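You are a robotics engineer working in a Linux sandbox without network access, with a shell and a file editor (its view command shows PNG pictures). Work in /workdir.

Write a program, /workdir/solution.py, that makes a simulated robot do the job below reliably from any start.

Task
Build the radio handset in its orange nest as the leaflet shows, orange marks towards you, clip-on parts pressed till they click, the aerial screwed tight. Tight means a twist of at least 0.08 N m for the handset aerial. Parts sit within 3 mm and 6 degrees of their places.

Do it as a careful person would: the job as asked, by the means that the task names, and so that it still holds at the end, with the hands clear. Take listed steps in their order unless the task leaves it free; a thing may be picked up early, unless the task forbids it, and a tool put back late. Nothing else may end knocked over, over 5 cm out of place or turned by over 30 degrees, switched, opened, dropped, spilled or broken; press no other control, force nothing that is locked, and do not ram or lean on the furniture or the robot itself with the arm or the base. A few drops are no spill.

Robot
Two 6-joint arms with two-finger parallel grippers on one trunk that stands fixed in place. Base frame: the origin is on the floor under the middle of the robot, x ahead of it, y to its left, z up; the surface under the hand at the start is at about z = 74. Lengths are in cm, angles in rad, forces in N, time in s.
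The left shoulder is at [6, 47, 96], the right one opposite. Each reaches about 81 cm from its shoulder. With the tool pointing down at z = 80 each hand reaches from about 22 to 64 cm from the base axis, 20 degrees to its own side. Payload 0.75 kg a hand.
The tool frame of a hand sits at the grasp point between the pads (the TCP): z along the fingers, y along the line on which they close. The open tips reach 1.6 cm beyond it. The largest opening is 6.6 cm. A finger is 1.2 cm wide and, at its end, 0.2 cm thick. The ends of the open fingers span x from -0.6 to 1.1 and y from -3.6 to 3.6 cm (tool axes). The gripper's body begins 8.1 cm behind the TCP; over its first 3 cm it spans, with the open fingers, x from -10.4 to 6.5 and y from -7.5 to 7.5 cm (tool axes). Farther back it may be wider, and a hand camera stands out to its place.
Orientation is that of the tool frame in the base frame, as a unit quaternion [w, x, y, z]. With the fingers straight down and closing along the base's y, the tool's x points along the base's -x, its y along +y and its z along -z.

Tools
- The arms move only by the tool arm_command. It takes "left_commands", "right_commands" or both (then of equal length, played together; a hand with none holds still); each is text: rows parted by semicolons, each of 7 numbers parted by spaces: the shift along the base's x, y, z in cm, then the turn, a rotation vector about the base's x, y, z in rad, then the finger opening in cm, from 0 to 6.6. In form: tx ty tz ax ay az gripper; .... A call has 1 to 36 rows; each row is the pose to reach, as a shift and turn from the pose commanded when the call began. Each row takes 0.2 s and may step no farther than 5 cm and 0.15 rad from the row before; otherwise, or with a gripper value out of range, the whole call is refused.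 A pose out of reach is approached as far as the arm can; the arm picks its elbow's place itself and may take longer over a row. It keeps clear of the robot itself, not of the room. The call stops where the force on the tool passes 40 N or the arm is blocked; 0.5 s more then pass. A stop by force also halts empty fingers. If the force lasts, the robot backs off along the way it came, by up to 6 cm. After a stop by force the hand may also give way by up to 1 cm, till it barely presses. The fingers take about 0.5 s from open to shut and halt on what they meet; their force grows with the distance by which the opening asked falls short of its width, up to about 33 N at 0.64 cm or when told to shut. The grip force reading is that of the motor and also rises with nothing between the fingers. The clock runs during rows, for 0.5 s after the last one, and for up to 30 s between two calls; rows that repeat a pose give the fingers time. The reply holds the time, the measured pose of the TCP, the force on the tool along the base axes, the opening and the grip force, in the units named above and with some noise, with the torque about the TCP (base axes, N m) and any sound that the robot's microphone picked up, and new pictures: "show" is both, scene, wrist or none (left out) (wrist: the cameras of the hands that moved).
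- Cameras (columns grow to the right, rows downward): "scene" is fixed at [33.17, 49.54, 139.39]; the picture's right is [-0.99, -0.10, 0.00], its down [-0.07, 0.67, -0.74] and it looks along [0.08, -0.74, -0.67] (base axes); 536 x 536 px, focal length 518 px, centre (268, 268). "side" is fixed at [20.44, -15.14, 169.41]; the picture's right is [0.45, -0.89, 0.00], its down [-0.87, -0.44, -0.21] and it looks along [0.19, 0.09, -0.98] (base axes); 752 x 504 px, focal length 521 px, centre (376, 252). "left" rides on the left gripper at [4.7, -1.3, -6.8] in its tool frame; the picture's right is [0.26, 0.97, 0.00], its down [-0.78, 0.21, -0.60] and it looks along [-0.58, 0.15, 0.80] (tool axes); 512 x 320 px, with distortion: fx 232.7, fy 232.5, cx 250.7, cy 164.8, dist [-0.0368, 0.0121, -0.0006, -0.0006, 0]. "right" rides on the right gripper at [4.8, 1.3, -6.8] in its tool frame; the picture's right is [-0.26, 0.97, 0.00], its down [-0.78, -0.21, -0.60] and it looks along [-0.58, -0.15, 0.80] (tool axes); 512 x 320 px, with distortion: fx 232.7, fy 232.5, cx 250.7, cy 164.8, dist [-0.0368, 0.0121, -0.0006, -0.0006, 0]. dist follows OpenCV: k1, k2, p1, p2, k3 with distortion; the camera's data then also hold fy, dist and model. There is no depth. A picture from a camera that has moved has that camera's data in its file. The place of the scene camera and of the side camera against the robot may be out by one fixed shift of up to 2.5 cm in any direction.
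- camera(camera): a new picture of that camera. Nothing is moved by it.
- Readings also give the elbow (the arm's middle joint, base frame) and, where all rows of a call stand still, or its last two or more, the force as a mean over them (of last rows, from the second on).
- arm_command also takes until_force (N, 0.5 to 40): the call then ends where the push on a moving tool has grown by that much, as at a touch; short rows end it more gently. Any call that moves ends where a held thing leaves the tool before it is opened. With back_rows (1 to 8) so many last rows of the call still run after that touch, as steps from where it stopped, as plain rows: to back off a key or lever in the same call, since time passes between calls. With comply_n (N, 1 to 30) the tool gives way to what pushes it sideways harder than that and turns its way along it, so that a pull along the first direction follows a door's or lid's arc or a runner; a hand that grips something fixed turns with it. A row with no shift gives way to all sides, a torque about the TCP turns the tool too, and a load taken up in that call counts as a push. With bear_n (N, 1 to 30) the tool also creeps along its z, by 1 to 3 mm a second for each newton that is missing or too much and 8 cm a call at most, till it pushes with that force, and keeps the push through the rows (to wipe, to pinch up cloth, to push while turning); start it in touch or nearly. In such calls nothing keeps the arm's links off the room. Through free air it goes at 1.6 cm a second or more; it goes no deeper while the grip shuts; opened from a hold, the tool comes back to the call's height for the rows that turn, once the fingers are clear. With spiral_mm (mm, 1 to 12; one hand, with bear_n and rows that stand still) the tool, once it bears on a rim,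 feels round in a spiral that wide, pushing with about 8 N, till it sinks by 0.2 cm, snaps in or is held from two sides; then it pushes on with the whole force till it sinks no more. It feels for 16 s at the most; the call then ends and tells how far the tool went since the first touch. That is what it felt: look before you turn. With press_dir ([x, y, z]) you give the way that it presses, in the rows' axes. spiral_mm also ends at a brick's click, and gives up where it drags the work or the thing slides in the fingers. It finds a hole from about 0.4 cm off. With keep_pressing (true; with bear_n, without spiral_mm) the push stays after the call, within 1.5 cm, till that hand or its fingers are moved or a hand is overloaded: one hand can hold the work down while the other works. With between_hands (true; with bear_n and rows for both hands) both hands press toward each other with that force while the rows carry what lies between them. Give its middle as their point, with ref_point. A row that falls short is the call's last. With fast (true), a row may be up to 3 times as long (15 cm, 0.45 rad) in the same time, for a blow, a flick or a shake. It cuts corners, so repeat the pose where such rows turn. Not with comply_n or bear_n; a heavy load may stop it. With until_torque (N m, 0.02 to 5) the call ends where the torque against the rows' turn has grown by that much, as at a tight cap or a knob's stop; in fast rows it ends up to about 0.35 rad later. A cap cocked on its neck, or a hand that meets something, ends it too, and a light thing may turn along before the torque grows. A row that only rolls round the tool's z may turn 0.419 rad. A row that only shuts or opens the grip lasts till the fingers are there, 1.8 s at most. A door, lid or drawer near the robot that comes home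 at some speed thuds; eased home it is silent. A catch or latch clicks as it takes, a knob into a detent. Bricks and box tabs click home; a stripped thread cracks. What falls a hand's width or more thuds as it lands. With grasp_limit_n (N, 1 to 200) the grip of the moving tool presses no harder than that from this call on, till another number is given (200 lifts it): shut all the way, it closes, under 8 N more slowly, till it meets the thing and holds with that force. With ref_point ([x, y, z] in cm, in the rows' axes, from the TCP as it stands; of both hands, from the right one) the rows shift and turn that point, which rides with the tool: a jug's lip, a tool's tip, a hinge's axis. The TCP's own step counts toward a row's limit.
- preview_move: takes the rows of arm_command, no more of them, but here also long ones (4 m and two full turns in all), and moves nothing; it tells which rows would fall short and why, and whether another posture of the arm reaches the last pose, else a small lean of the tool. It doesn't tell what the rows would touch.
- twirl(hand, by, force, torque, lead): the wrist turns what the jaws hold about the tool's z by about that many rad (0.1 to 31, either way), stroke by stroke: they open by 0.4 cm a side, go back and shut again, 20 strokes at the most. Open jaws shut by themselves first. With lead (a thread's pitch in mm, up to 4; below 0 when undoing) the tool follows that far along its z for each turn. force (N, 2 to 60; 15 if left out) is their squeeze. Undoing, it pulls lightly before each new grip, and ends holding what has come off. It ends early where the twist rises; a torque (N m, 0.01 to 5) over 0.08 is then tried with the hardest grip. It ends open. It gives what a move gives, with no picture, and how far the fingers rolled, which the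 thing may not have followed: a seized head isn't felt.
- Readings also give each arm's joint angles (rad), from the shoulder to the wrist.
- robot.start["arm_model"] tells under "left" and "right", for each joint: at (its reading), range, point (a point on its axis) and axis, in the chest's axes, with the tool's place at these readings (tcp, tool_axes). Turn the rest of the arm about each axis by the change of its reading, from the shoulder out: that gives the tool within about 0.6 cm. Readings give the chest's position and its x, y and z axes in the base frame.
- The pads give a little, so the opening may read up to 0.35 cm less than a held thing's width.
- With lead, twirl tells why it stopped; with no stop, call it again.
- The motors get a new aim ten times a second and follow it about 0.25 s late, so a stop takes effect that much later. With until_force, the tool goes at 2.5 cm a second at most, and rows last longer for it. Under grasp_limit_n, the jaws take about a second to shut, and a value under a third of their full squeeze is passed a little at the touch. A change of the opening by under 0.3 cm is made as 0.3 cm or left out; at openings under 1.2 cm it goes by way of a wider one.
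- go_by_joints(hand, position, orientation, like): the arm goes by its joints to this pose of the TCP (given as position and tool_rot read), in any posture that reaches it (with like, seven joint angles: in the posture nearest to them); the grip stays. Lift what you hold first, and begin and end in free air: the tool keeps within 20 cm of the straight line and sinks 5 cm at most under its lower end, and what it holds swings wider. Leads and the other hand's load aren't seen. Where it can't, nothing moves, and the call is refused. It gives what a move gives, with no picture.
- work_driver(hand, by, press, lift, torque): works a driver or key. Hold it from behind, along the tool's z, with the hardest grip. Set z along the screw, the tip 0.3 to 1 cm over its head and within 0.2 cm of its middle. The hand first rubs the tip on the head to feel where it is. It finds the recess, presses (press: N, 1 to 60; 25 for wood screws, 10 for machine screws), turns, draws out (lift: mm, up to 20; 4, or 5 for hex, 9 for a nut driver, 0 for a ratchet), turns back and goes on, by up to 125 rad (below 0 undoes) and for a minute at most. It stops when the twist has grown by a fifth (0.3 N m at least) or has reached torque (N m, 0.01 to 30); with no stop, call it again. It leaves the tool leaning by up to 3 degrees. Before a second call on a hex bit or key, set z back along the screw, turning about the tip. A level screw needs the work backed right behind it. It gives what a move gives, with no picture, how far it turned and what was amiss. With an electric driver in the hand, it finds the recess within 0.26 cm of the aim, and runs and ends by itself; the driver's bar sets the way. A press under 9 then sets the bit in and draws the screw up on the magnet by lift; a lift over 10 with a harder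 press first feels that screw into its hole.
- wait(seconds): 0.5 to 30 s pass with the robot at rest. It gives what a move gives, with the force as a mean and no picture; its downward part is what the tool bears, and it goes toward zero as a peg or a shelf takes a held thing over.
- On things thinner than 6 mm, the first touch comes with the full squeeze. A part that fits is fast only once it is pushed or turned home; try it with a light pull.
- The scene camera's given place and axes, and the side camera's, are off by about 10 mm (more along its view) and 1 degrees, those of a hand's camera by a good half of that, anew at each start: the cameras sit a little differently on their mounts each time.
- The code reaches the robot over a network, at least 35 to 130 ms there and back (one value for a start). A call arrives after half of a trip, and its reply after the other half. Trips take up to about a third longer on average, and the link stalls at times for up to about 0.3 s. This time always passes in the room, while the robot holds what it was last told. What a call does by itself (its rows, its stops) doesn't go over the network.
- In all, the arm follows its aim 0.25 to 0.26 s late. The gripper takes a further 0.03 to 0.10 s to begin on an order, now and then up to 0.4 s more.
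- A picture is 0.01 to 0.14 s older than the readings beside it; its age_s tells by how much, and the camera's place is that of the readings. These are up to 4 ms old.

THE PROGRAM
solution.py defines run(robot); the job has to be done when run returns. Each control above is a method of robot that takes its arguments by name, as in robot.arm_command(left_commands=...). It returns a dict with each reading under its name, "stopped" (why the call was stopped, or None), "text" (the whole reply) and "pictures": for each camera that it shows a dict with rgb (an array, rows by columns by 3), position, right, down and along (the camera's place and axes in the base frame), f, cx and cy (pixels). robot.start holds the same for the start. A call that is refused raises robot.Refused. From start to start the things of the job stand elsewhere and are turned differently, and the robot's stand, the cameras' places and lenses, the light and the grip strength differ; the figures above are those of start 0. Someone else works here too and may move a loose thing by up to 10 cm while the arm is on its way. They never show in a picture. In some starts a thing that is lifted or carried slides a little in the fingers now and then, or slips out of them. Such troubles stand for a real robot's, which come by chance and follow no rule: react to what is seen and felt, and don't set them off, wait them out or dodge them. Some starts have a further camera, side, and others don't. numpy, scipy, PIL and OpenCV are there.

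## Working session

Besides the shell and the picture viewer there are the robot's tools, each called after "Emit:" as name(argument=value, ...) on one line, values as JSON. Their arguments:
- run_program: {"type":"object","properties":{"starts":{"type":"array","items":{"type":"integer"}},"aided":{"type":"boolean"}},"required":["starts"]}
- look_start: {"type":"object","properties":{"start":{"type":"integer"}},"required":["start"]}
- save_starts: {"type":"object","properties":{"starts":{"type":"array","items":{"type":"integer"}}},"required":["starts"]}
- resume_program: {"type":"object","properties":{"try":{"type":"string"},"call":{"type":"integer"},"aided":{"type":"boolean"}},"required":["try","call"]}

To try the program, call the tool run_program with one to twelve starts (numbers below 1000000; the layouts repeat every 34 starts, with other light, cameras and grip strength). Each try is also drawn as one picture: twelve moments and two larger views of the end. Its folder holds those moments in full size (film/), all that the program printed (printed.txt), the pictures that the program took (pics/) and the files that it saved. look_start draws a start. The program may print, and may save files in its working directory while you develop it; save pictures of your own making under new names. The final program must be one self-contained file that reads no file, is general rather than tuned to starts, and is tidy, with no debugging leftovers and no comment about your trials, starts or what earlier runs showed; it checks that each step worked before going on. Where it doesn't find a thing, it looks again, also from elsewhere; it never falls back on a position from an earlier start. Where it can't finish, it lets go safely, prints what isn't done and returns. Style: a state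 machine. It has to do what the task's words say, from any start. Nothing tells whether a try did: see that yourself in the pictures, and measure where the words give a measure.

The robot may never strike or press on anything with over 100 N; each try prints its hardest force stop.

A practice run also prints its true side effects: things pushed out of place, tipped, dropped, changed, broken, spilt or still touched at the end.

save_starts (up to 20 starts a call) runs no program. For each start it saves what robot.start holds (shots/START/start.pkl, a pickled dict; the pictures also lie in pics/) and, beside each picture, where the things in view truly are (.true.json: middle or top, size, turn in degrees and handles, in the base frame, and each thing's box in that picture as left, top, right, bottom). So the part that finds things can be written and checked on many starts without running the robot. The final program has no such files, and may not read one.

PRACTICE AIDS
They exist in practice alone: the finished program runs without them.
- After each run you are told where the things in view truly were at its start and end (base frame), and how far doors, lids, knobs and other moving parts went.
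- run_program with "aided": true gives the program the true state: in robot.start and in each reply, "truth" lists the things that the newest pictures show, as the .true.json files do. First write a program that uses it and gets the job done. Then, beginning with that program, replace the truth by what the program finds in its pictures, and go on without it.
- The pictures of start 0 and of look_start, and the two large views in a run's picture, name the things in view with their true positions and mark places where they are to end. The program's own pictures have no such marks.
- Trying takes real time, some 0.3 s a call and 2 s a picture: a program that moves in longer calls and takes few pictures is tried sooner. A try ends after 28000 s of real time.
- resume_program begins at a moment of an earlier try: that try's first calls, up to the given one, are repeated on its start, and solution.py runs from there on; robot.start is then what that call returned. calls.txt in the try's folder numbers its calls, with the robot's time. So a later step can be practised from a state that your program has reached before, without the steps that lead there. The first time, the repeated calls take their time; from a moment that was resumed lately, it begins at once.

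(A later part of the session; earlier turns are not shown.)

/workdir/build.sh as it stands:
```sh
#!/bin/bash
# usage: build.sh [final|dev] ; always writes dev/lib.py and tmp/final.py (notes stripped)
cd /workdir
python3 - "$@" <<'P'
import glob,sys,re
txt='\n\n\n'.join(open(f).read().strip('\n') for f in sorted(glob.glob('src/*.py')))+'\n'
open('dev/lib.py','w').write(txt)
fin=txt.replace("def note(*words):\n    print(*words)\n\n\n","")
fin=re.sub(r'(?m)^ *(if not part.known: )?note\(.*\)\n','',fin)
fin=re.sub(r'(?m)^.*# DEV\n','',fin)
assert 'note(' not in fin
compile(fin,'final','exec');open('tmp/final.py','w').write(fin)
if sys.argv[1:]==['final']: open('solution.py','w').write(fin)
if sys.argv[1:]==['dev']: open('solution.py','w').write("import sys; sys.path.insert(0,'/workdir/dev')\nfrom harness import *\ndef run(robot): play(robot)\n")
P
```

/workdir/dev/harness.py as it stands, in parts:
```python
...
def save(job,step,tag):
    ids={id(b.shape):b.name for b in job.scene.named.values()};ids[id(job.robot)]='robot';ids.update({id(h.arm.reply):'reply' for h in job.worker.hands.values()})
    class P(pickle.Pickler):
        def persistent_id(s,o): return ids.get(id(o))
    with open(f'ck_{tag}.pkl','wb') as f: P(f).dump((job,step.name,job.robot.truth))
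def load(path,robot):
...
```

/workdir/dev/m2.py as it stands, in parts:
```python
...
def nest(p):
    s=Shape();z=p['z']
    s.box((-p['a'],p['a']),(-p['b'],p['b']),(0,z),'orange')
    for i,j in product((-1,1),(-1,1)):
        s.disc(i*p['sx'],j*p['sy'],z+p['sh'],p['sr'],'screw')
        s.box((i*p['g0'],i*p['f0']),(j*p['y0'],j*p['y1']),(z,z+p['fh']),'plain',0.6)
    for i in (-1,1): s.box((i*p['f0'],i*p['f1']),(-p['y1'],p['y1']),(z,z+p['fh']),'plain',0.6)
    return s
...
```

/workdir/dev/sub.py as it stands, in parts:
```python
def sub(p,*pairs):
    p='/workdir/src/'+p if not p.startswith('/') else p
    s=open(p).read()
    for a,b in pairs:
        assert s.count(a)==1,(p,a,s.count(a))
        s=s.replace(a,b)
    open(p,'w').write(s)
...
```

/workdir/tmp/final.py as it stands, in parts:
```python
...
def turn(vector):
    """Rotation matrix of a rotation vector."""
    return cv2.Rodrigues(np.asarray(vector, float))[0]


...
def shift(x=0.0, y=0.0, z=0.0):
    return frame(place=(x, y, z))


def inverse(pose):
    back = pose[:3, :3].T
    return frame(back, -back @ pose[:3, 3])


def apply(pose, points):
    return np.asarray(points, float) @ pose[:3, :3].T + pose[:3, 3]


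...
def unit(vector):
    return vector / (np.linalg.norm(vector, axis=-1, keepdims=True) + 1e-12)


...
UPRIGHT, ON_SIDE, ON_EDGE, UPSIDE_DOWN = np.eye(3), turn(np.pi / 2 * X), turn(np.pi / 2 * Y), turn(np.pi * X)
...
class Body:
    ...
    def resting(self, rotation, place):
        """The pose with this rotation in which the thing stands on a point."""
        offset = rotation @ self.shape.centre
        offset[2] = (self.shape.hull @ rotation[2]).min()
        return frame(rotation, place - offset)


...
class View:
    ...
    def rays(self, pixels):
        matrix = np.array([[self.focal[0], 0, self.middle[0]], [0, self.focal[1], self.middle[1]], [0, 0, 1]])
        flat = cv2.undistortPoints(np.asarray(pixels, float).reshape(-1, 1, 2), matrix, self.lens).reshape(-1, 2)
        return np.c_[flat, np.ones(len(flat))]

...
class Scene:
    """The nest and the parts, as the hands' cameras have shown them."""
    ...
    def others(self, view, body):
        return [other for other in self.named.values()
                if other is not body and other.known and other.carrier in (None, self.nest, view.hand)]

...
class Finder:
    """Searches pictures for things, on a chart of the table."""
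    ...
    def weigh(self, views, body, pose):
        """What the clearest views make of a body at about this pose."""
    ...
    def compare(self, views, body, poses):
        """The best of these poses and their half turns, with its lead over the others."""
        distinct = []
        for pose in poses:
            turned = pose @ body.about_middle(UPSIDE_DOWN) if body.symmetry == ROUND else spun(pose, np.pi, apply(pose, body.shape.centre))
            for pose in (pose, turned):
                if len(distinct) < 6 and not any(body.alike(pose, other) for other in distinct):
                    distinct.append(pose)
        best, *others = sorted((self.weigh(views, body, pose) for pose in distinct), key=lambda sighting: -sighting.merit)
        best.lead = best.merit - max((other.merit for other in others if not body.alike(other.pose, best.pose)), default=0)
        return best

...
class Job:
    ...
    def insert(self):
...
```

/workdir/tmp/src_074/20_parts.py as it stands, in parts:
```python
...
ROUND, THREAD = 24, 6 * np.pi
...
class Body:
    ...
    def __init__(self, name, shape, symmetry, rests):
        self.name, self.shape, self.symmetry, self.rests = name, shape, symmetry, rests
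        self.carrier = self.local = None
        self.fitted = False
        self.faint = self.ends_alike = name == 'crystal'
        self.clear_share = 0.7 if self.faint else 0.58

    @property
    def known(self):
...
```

```bash
cd /workdir; cat > dev/x75.py <<'E'
import sys,json,importlib.util,numpy as np,cv2
from PIL import Image
spec=importlib.util.spec_from_file_location('L','/workdir/tmp/final.py');L=importlib.util.module_from_spec(spec);sys.modules['L']=L;spec.loader.exec_module(L)
class V(L.View):
    hand=None
    @property
    def pose(s): return s.told
    def sees(s,b): return L.inverse(s.pose)@b.pose
def view(s,n):
    p=json.load(open(f'/workdir/runs/074_start{s}/pics/{n}.json'));p['rgb']=np.array(Image.open(f'/workdir/runs/074_start{s}/pics/{n}.png').convert('RGB'));return V(p),p['rgb']
sc=L.Scene(None);sc.nest.local=L.shift(200,200,L.TABLE);F=L.Finder(sc)
for s,name,ns in((1027,'yellow cap','422_right 423_right 482_right 485_right 486_right 544_right 547_right 607_right'),(1029,'blue cap','431_right 432_right 490_right 493_right 495_left 552_left 555_left 556_left 615_left'),(1027,'blue cap','398_right 399_right')):
    part=sc.named[name]
    for n in ns.split():
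        v,a=view(s,n);a=a.astype(float);r,g,b=a[...,0],a[...,1],a[...,2]
        m=((b>1.4*r)&(b>1.2*g)&(b>30)) if 'blue' in name else ((g>1.7*b)&(r<1.45*g)&(r>0.95*g)&(g>20))
        k,l,st,c=cv2.connectedComponentsWithStats(cv2.morphologyEx(m.astype('u1'),cv2.MORPH_OPEN,np.ones((3,3))))
        i=1+np.argmax(st[1:,4]/(1+((c[1:,0]-250)**2+(c[1:,1]-130)**2)/100**2))
        ray=v.pose[:3,:3]@v.rays(c[i])[0];seed=v.pose[:3,3]+ray*(L.TABLE+0.75-v.pose[2,3])/ray[2];foot=seed*[1,1,0]+L.TABLE*L.Z
        ly=sorted(((F.weigh([v],part,part.resting(L.turn(y*L.Z)@L.ON_SIDE,foot)),y) for y in np.arange(0,6.28,0.2618)),key=lambda e:-e[0].merit)
        up=F.weigh([v],part,part.resting(L.UPRIGHT,foot));dn=F.weigh([v],part,part.resting(L.UPSIDE_DOWN,foot))
        cmp=F.compare([v],part,[ly[0][0].pose])
        print(s,n,'elev %.0f up %.2f down %.2f lying %.2f'%(np.degrees(np.arcsin(-L.unit(ray)[2])),up.merit,dn.merit,ly[0][0].merit),'| compare from lying: z %.2f merit %.2f lead %.2f'%(cmp.pose[2,2],cmp.merit,cmp.lead),flush=True)
E
cd dev; python3 - <<'E'
from sub import *
sub('65_find.py',("""        \"\"\"The best of these poses and their half turns, with its lead over the others.\"\"\"
        distinct = []
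""","""        \"\"\"The best of these poses and their half turns, with its lead over the others. A stubby knob that seems to lie may stand.\"\"\"
        distinct, poses = [], list(poses)
        if body.stubby and abs(poses[0][2, 2]) < 0.5:
            foot = np.r_[apply(poses[0], body.shape.centre)[:2], apply(poses[0], body.shape.hull)[:, 2].min()]
            poses.insert(1, body.resting(UPRIGHT, foot))
"""))
E
cd ..; cat dev/sub.py; grep -ln "^class Body" src/*.py
```

```text
def sub(p,*pairs):
    p='/workdir/src/'+p if not p.startswith('/') else p
    s=open(p).read()
    for a,b in pairs:
        assert s.count(a)==1,(p,a,s.count(a))
        s=s.replace(a,b)
    open(p,'w').write(s)
def cut(p,a,b,new=''):
    p='/workdir/src/'+p if not p.startswith('/') else p
    s=open(p).read();assert s.count(a)==1,(a,s.count(a));i=s.index(a);j=s.index(b,i+1) if b else len(s)
    open(p,'w').write(s[:i]+new+s[j:])
src/20_parts.py
```

```bash
cd /workdir/dev; python3 - <<'E'
from sub import *
sub('20_parts.py',("        self.clear_share = 0.7 if self.faint else 0.58\n","        self.clear_share = 0.7 if self.faint else 0.58\n        self.stubby = symmetry == ROUND and np.ptp(shape.hull, axis=0).max() < 2\n"))
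E
cd ..; ./build.sh; OPENBLAS_NUM_THREADS=1 timeout 100 python3 dev/x75.py
```

```text
1027 422_right elev 48 up 0.91 down 0.44 lying 0.75 | compare from lying: z 1.00 merit 0.93 lead 0.17
1027 423_right elev 29 up 0.92 down 0.24 lying 0.48 | compare from lying: z 1.00 merit 0.91 lead 0.41
1027 482_right elev 31 up 0.96 down 0.41 lying 0.59 | compare from lying: z 1.00 merit 0.96 lead 0.37
1027 485_right elev 49 up 0.96 down 0.46 lying 0.76 | compare from lying: z 1.00 merit 0.96 lead 0.20
1027 486_right elev 31 up 0.96 down 0.39 lying 0.58 | compare from lying: z 1.00 merit 0.95 lead 0.37
1027 544_right elev 31 up 0.96 down 0.39 lying 0.60 | compare from lying: z 1.00 merit 0.97 lead 0.36
1027 547_right elev 31 up 0.96 down 0.39 lying 0.60 | compare from lying: z 1.00 merit 0.96 lead 0.36
1027 607_right elev 50 up 0.95 down 0.46 lying 0.77 | compare from lying: z 1.00 merit 0.95 lead 0.19
1029 431_right elev 50 up 0.96 down 0.46 lying 0.75 | compare from lying: z 1.00 merit 0.96 lead 0.22
1029 432_right elev 32 up 0.96 down 0.38 lying 0.59 | compare from lying: z 1.00 merit 0.96 lead 0.35
1029 490_right elev 33 up 0.97 down 0.39 lying 0.61 | compare from lying: z 1.00 merit 0.97 lead 0.36
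1029 493_right elev 51 up 0.95 down 0.45 lying 0.78 | compare from lying: z 1.00 merit 0.95 lead 0.16
1029 495_left elev 34 up 0.96 down 0.39 lying 0.62 | compare from lying: z 1.00 merit 0.96 lead 0.35
1029 552_left elev 32 up 0.97 down 0.38 lying 0.56 | compare from lying: z 1.00 merit 0.97 lead 0.40
1029 555_left elev 49 up 0.94 down 0.45 lying 0.75 | compare from lying: z 1.00 merit 0.96 lead 0.19
1029 556_left elev 32 up 0.96 down 0.36 lying 0.57 | compare from lying: z 1.00 merit 0.96 lead 0.40
1029 615_left elev 50 up 0.93 down 0.46 lying 0.74 | compare from lying: z 1.00 merit 0.95 lead 0.19
1027 398_right elev 70 up 0.97 down 0.48 lying 0.43 | compare from lying: z 1.00 merit 0.97 lead 0.48
1027 399_right elev 47 up 0.95 down 0.45 lying 0.77 | compare from lying: z 1.00 merit 0.96 lead 0.19
```

```bash
cd /workdir; ./build.sh final; cp solution.py tmp/cand_075.py; cp -r src tmp/src_075; diff tmp/cand_074.py solution.py
```

```text
382a383
>         self.stubby = symmetry == ROUND and np.ptp(shape.hull, axis=0).max() < 2
1850,1851c1851,1855
<         """The best of these poses and their half turns, with its lead over the others."""
<         distinct = []
---
>         """The best of these poses and their half turns, with its lead over the others. A stubby knob that seems to lie may stand."""
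>         distinct, poses = [], list(poses)
>         if body.stubby and abs(poses[0][2, 2]) < 0.5:
>             foot = np.r_[apply(poses[0], body.shape.centre)[:2], apply(poses[0], body.shape.hull)[:, 2].min()]
>             poses.insert(1, body.resting(UPRIGHT, foot))
```

Emit:
run_program(starts=[1061,1063])

```text
start 1061: the program ran to its end; ended at 891 s after 351 calls; force stops 0; side effects: none; picture: runs/075_start1061/film.png
truly, at the start (base frame, cm): handset case middle [30.2, -7.8, 74.8], turned -95.0 degrees; nine-volt battery middle [35.1, 9.1, 74.8], turned -168.0 degrees; circuit board middle [44.1, 21.8, 74.8], turned -4.0 degrees; radio crystal middle [39.8, -24.6, 74.4], turned 77.0 degrees; green power button middle [28.2, 26.7, 74.6], turned 130.0 degrees; blue stick unit middle [52.5, -25.8, 75.3], turned -69.0 degrees; yellow stick unit middle [44.9, 8.0, 75.3], turned 21.0 degrees; handset cover middle [52.1, 4.0, 76.0], turned -90.0 degrees; handset aerial middle [51.3, -12.9, 78.5], turned -69.0 degrees; red lamp lens middle [33.6, 23.8, 74.7], turned -162.0 degrees; blue thumb cap middle [47.8, -22.1, 74.7], turned -172.0 degrees; yellow thumb cap middle [33.5, 3.0, 74.7], turned 159.0 degrees; new white gear middle [35.2, 35.5, 75.1], turned -90.0 degrees; handset leaflet middle [69.6, -3.5, 87.3], turned -98.0 degrees; green gear middle [42.2, 45.9, 76.2], turned -90.0 degrees
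truly, at the end (base frame, cm): handset case middle [41.7, -3.1, 75.4], turned -90.0 degrees; nine-volt battery middle [41.6, -3.2, 75.8], turned -90.0 degrees; circuit board middle [41.7, -3.1, 76.6], turned -90.0 degrees; green power button middle [40.4, -4.2, 78.3], turned 141.0 degrees; blue stick unit middle [41.7, 1.1, 78.6], turned 180.0 degrees; yellow stick unit middle [41.7, -7.3, 78.6], turned -90.0 degrees; handset cover middle [41.7, -3.1, 77.8], turned -90.0 degrees; handset aerial middle [43.2, -3.1, 83.5], turned -3.0 degrees; red lamp lens middle [40.3, -1.8, 79.7], turned -50.0 degrees; blue thumb cap middle [41.7, 1.1, 80.3], turned 160.0 degrees; yellow thumb cap middle [41.7, -7.3, 80.3], turned 161.0 degrees; red thumb nut middle [42.2, 52.0, 80.3], turned -90.0 degrees; clear bridge middle [42.2, 52.0, 79.1], turned -90.0 degrees; green gear middle [42.2, 45.9, 76.2], turned -90.0 degrees; new white gear middle [35.2, 35.5, 75.1], turned -90.0 degrees; blue gear middle [42.2, 52.0, 76.8], turned -90.0 degrees
The case is fitted.
The battery is fitted.
The board is fitted.
The crystal is fitted.
The button is fitted.
The blue stick is fitted.
The yellow stick is fitted.
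The cover is fitted.
The aerial is fitted.
The lens is fitted.
The blue cap is fitted.
The yellow cap is fitted.
The handset is built.

start 1063: the program ran to its end; ended at 820 s after 315 calls; force stops 0; side effects: none; picture: runs/075_start1063/film.png
truly, at the start (base frame, cm): handset case middle [35.2, 3.5, 74.8], turned -127.0 degrees; nine-volt battery middle [37.6, -18.0, 74.8], turned -111.0 degrees; circuit board middle [53.3, 20.6, 74.8], turned -137.0 degrees; radio crystal middle [34.9, -8.1, 74.4], turned 33.0 degrees; green power button middle [56.4, 11.8, 74.6], turned -42.0 degrees; blue stick unit middle [46.6, 10.5, 75.3], turned 14.0 degrees; yellow stick unit middle [50.5, -23.6, 75.3], turned -133.0 degrees; handset cover middle [58.8, -5.6, 76.0], turned -79.0 degrees; handset aerial middle [58.8, -18.5, 78.5], turned -102.0 degrees; blue thumb cap middle [29.2, -20.5, 74.7], turned -77.0 degrees; yellow thumb cap middle [50.2, -18.4, 74.7], turned 176.0 degrees; new white gear middle [40.2, 35.5, 75.1], turned -90.0 degrees; green gear middle [47.2, 45.9, 76.2], turned -90.0 degrees; orange gear middle [47.2, 49.2, 75.9], turned -90.0 degrees; red thumb nut middle [47.2, 52.0, 80.3], turned -90.0 degrees; clear bridge middle [47.2, 52.0, 79.1], turned -90.0 degrees
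truly, at the end (base frame, cm): handset case middle [46.6, -3.1, 75.4], turned -90.0 degrees; nine-volt battery middle [46.7, -3.2, 75.8], turned -90.0 degrees; circuit board middle [46.6, -3.1, 76.6], turned -90.0 degrees; radio crystal middle [47.7, -3.1, 77.7], turned 89.0 degrees; green power button middle [45.3, -4.2, 78.3], turned 156.0 degrees; blue stick unit middle [46.6, 1.1, 78.6], turned 180.0 degrees; yellow stick unit middle [46.6, -7.3, 78.6], turned -89.0 degrees; handset cover middle [46.6, -3.1, 77.8], turned -90.0 degrees; handset aerial middle [48.1, -3.1, 83.5], turned -25.0 degrees; red lamp lens middle [45.2, -1.8, 79.7], turned -152.0 degrees; blue thumb cap middle [46.6, 1.1, 80.3], turned 118.0 degrees; yellow thumb cap middle [46.6, -7.3, 80.3], turned -137.0 degrees; red thumb nut middle [47.2, 52.0, 80.3], turned -90.0 degrees; new white gear middle [40.2, 35.5, 75.1], turned -90.0 degrees; clear bridge middle [47.2, 52.0, 79.1], turned -90.0 degrees; green gear middle [47.2, 45.9, 76.2], turned -90.0 degrees
The case is fitted.
The battery is fitted.
The board is fitted.
The crystal is fitted.
The button is fitted.
The blue stick is fitted.
The yellow stick is fitted.
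The cover is fitted.
The aerial is fitted.
The lens is fitted.
The blue cap is fitted.
The yellow cap is fitted.
The handset is built.
```

```bash
cd /workdir; cmp solution.py tmp/cand_075.py && echo same; python3 - <<'E'
from PIL import Image,ImageDraw
import glob,os,json,numpy as np,cv2
def pics(d): return sorted(glob.glob(f'runs/{d}/pics/*.png'),key=lambda p:int(os.path.basename(p).split('_')[0]))
def load(p): return Image.open(p).convert('RGB').point(lambda v:int(255*(v/255)**0.7))
def board(d,c):
    out=[]
    for p in pics(d):
        if not p.endswith(('left.png','right.png')): continue
        j=json.load(open(p[:-3]+'json'));v=np.array(c)-j['position'];z=v@j['along']
        if z<3: continue
        u,w=j['cx']+j['f']*(v@j['right'])/z,j['cy']+j['f']*(v@j['down'])/z
        if not(60<u<450 and 30<w<170) or z>20: continue
        a=np.array(Image.open(p).convert('RGB')).astype(float)[max(0,int(w)-50):int(w)+50,int(u)-50:int(u)+50]
        if ((a[...,1]>1.4*a[...,0])&(a[...,1]>1.15*a[...,2])).mean()>0.12: out.append(p)
    return out
items=pics('074_start1025')[-3:]+board('075_start1061',(42.8,-3.1,77.5))[-2:]+pics('075_start1061')[-1:]+board('074_start1028',(47.8,7.0,77.5))[-2:]+pics('075_start1063')[-1:]
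im=Image.new('RGB',(1536,960))
for i,p in enumerate(items):
    q=load(p);ImageDraw.Draw(q).text((4,4),p[9:],fill='red');im.paste(q,(512*(i%3),320*(i//3)))
im.save('tmp/s75.png')
E
```

```text
same
```

View /workdir/tmp/s75.png

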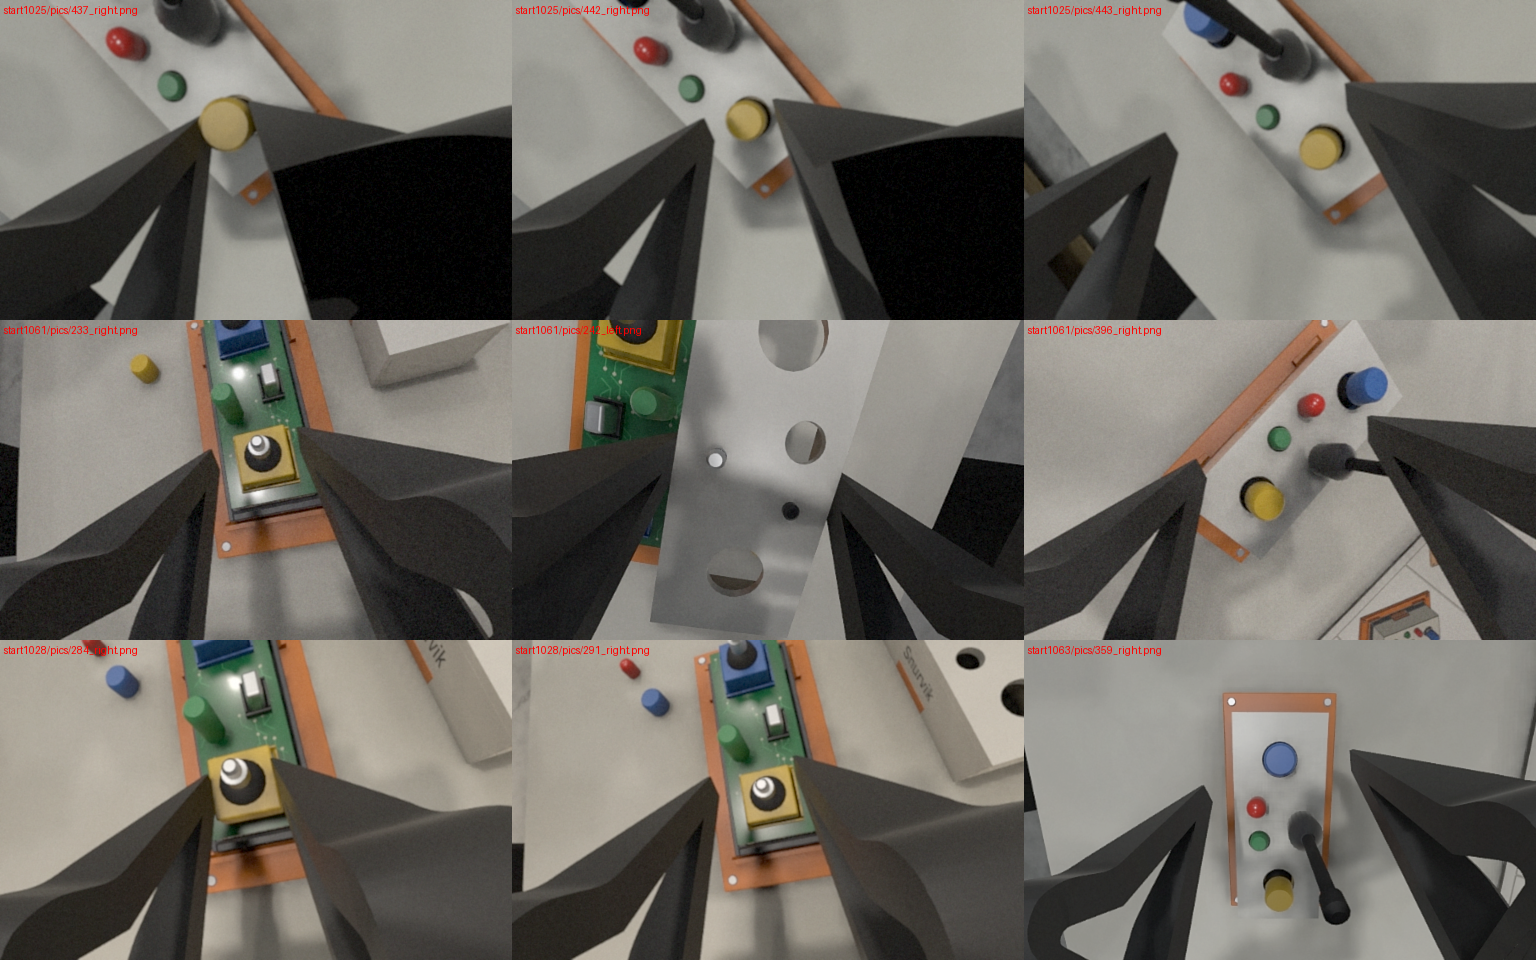

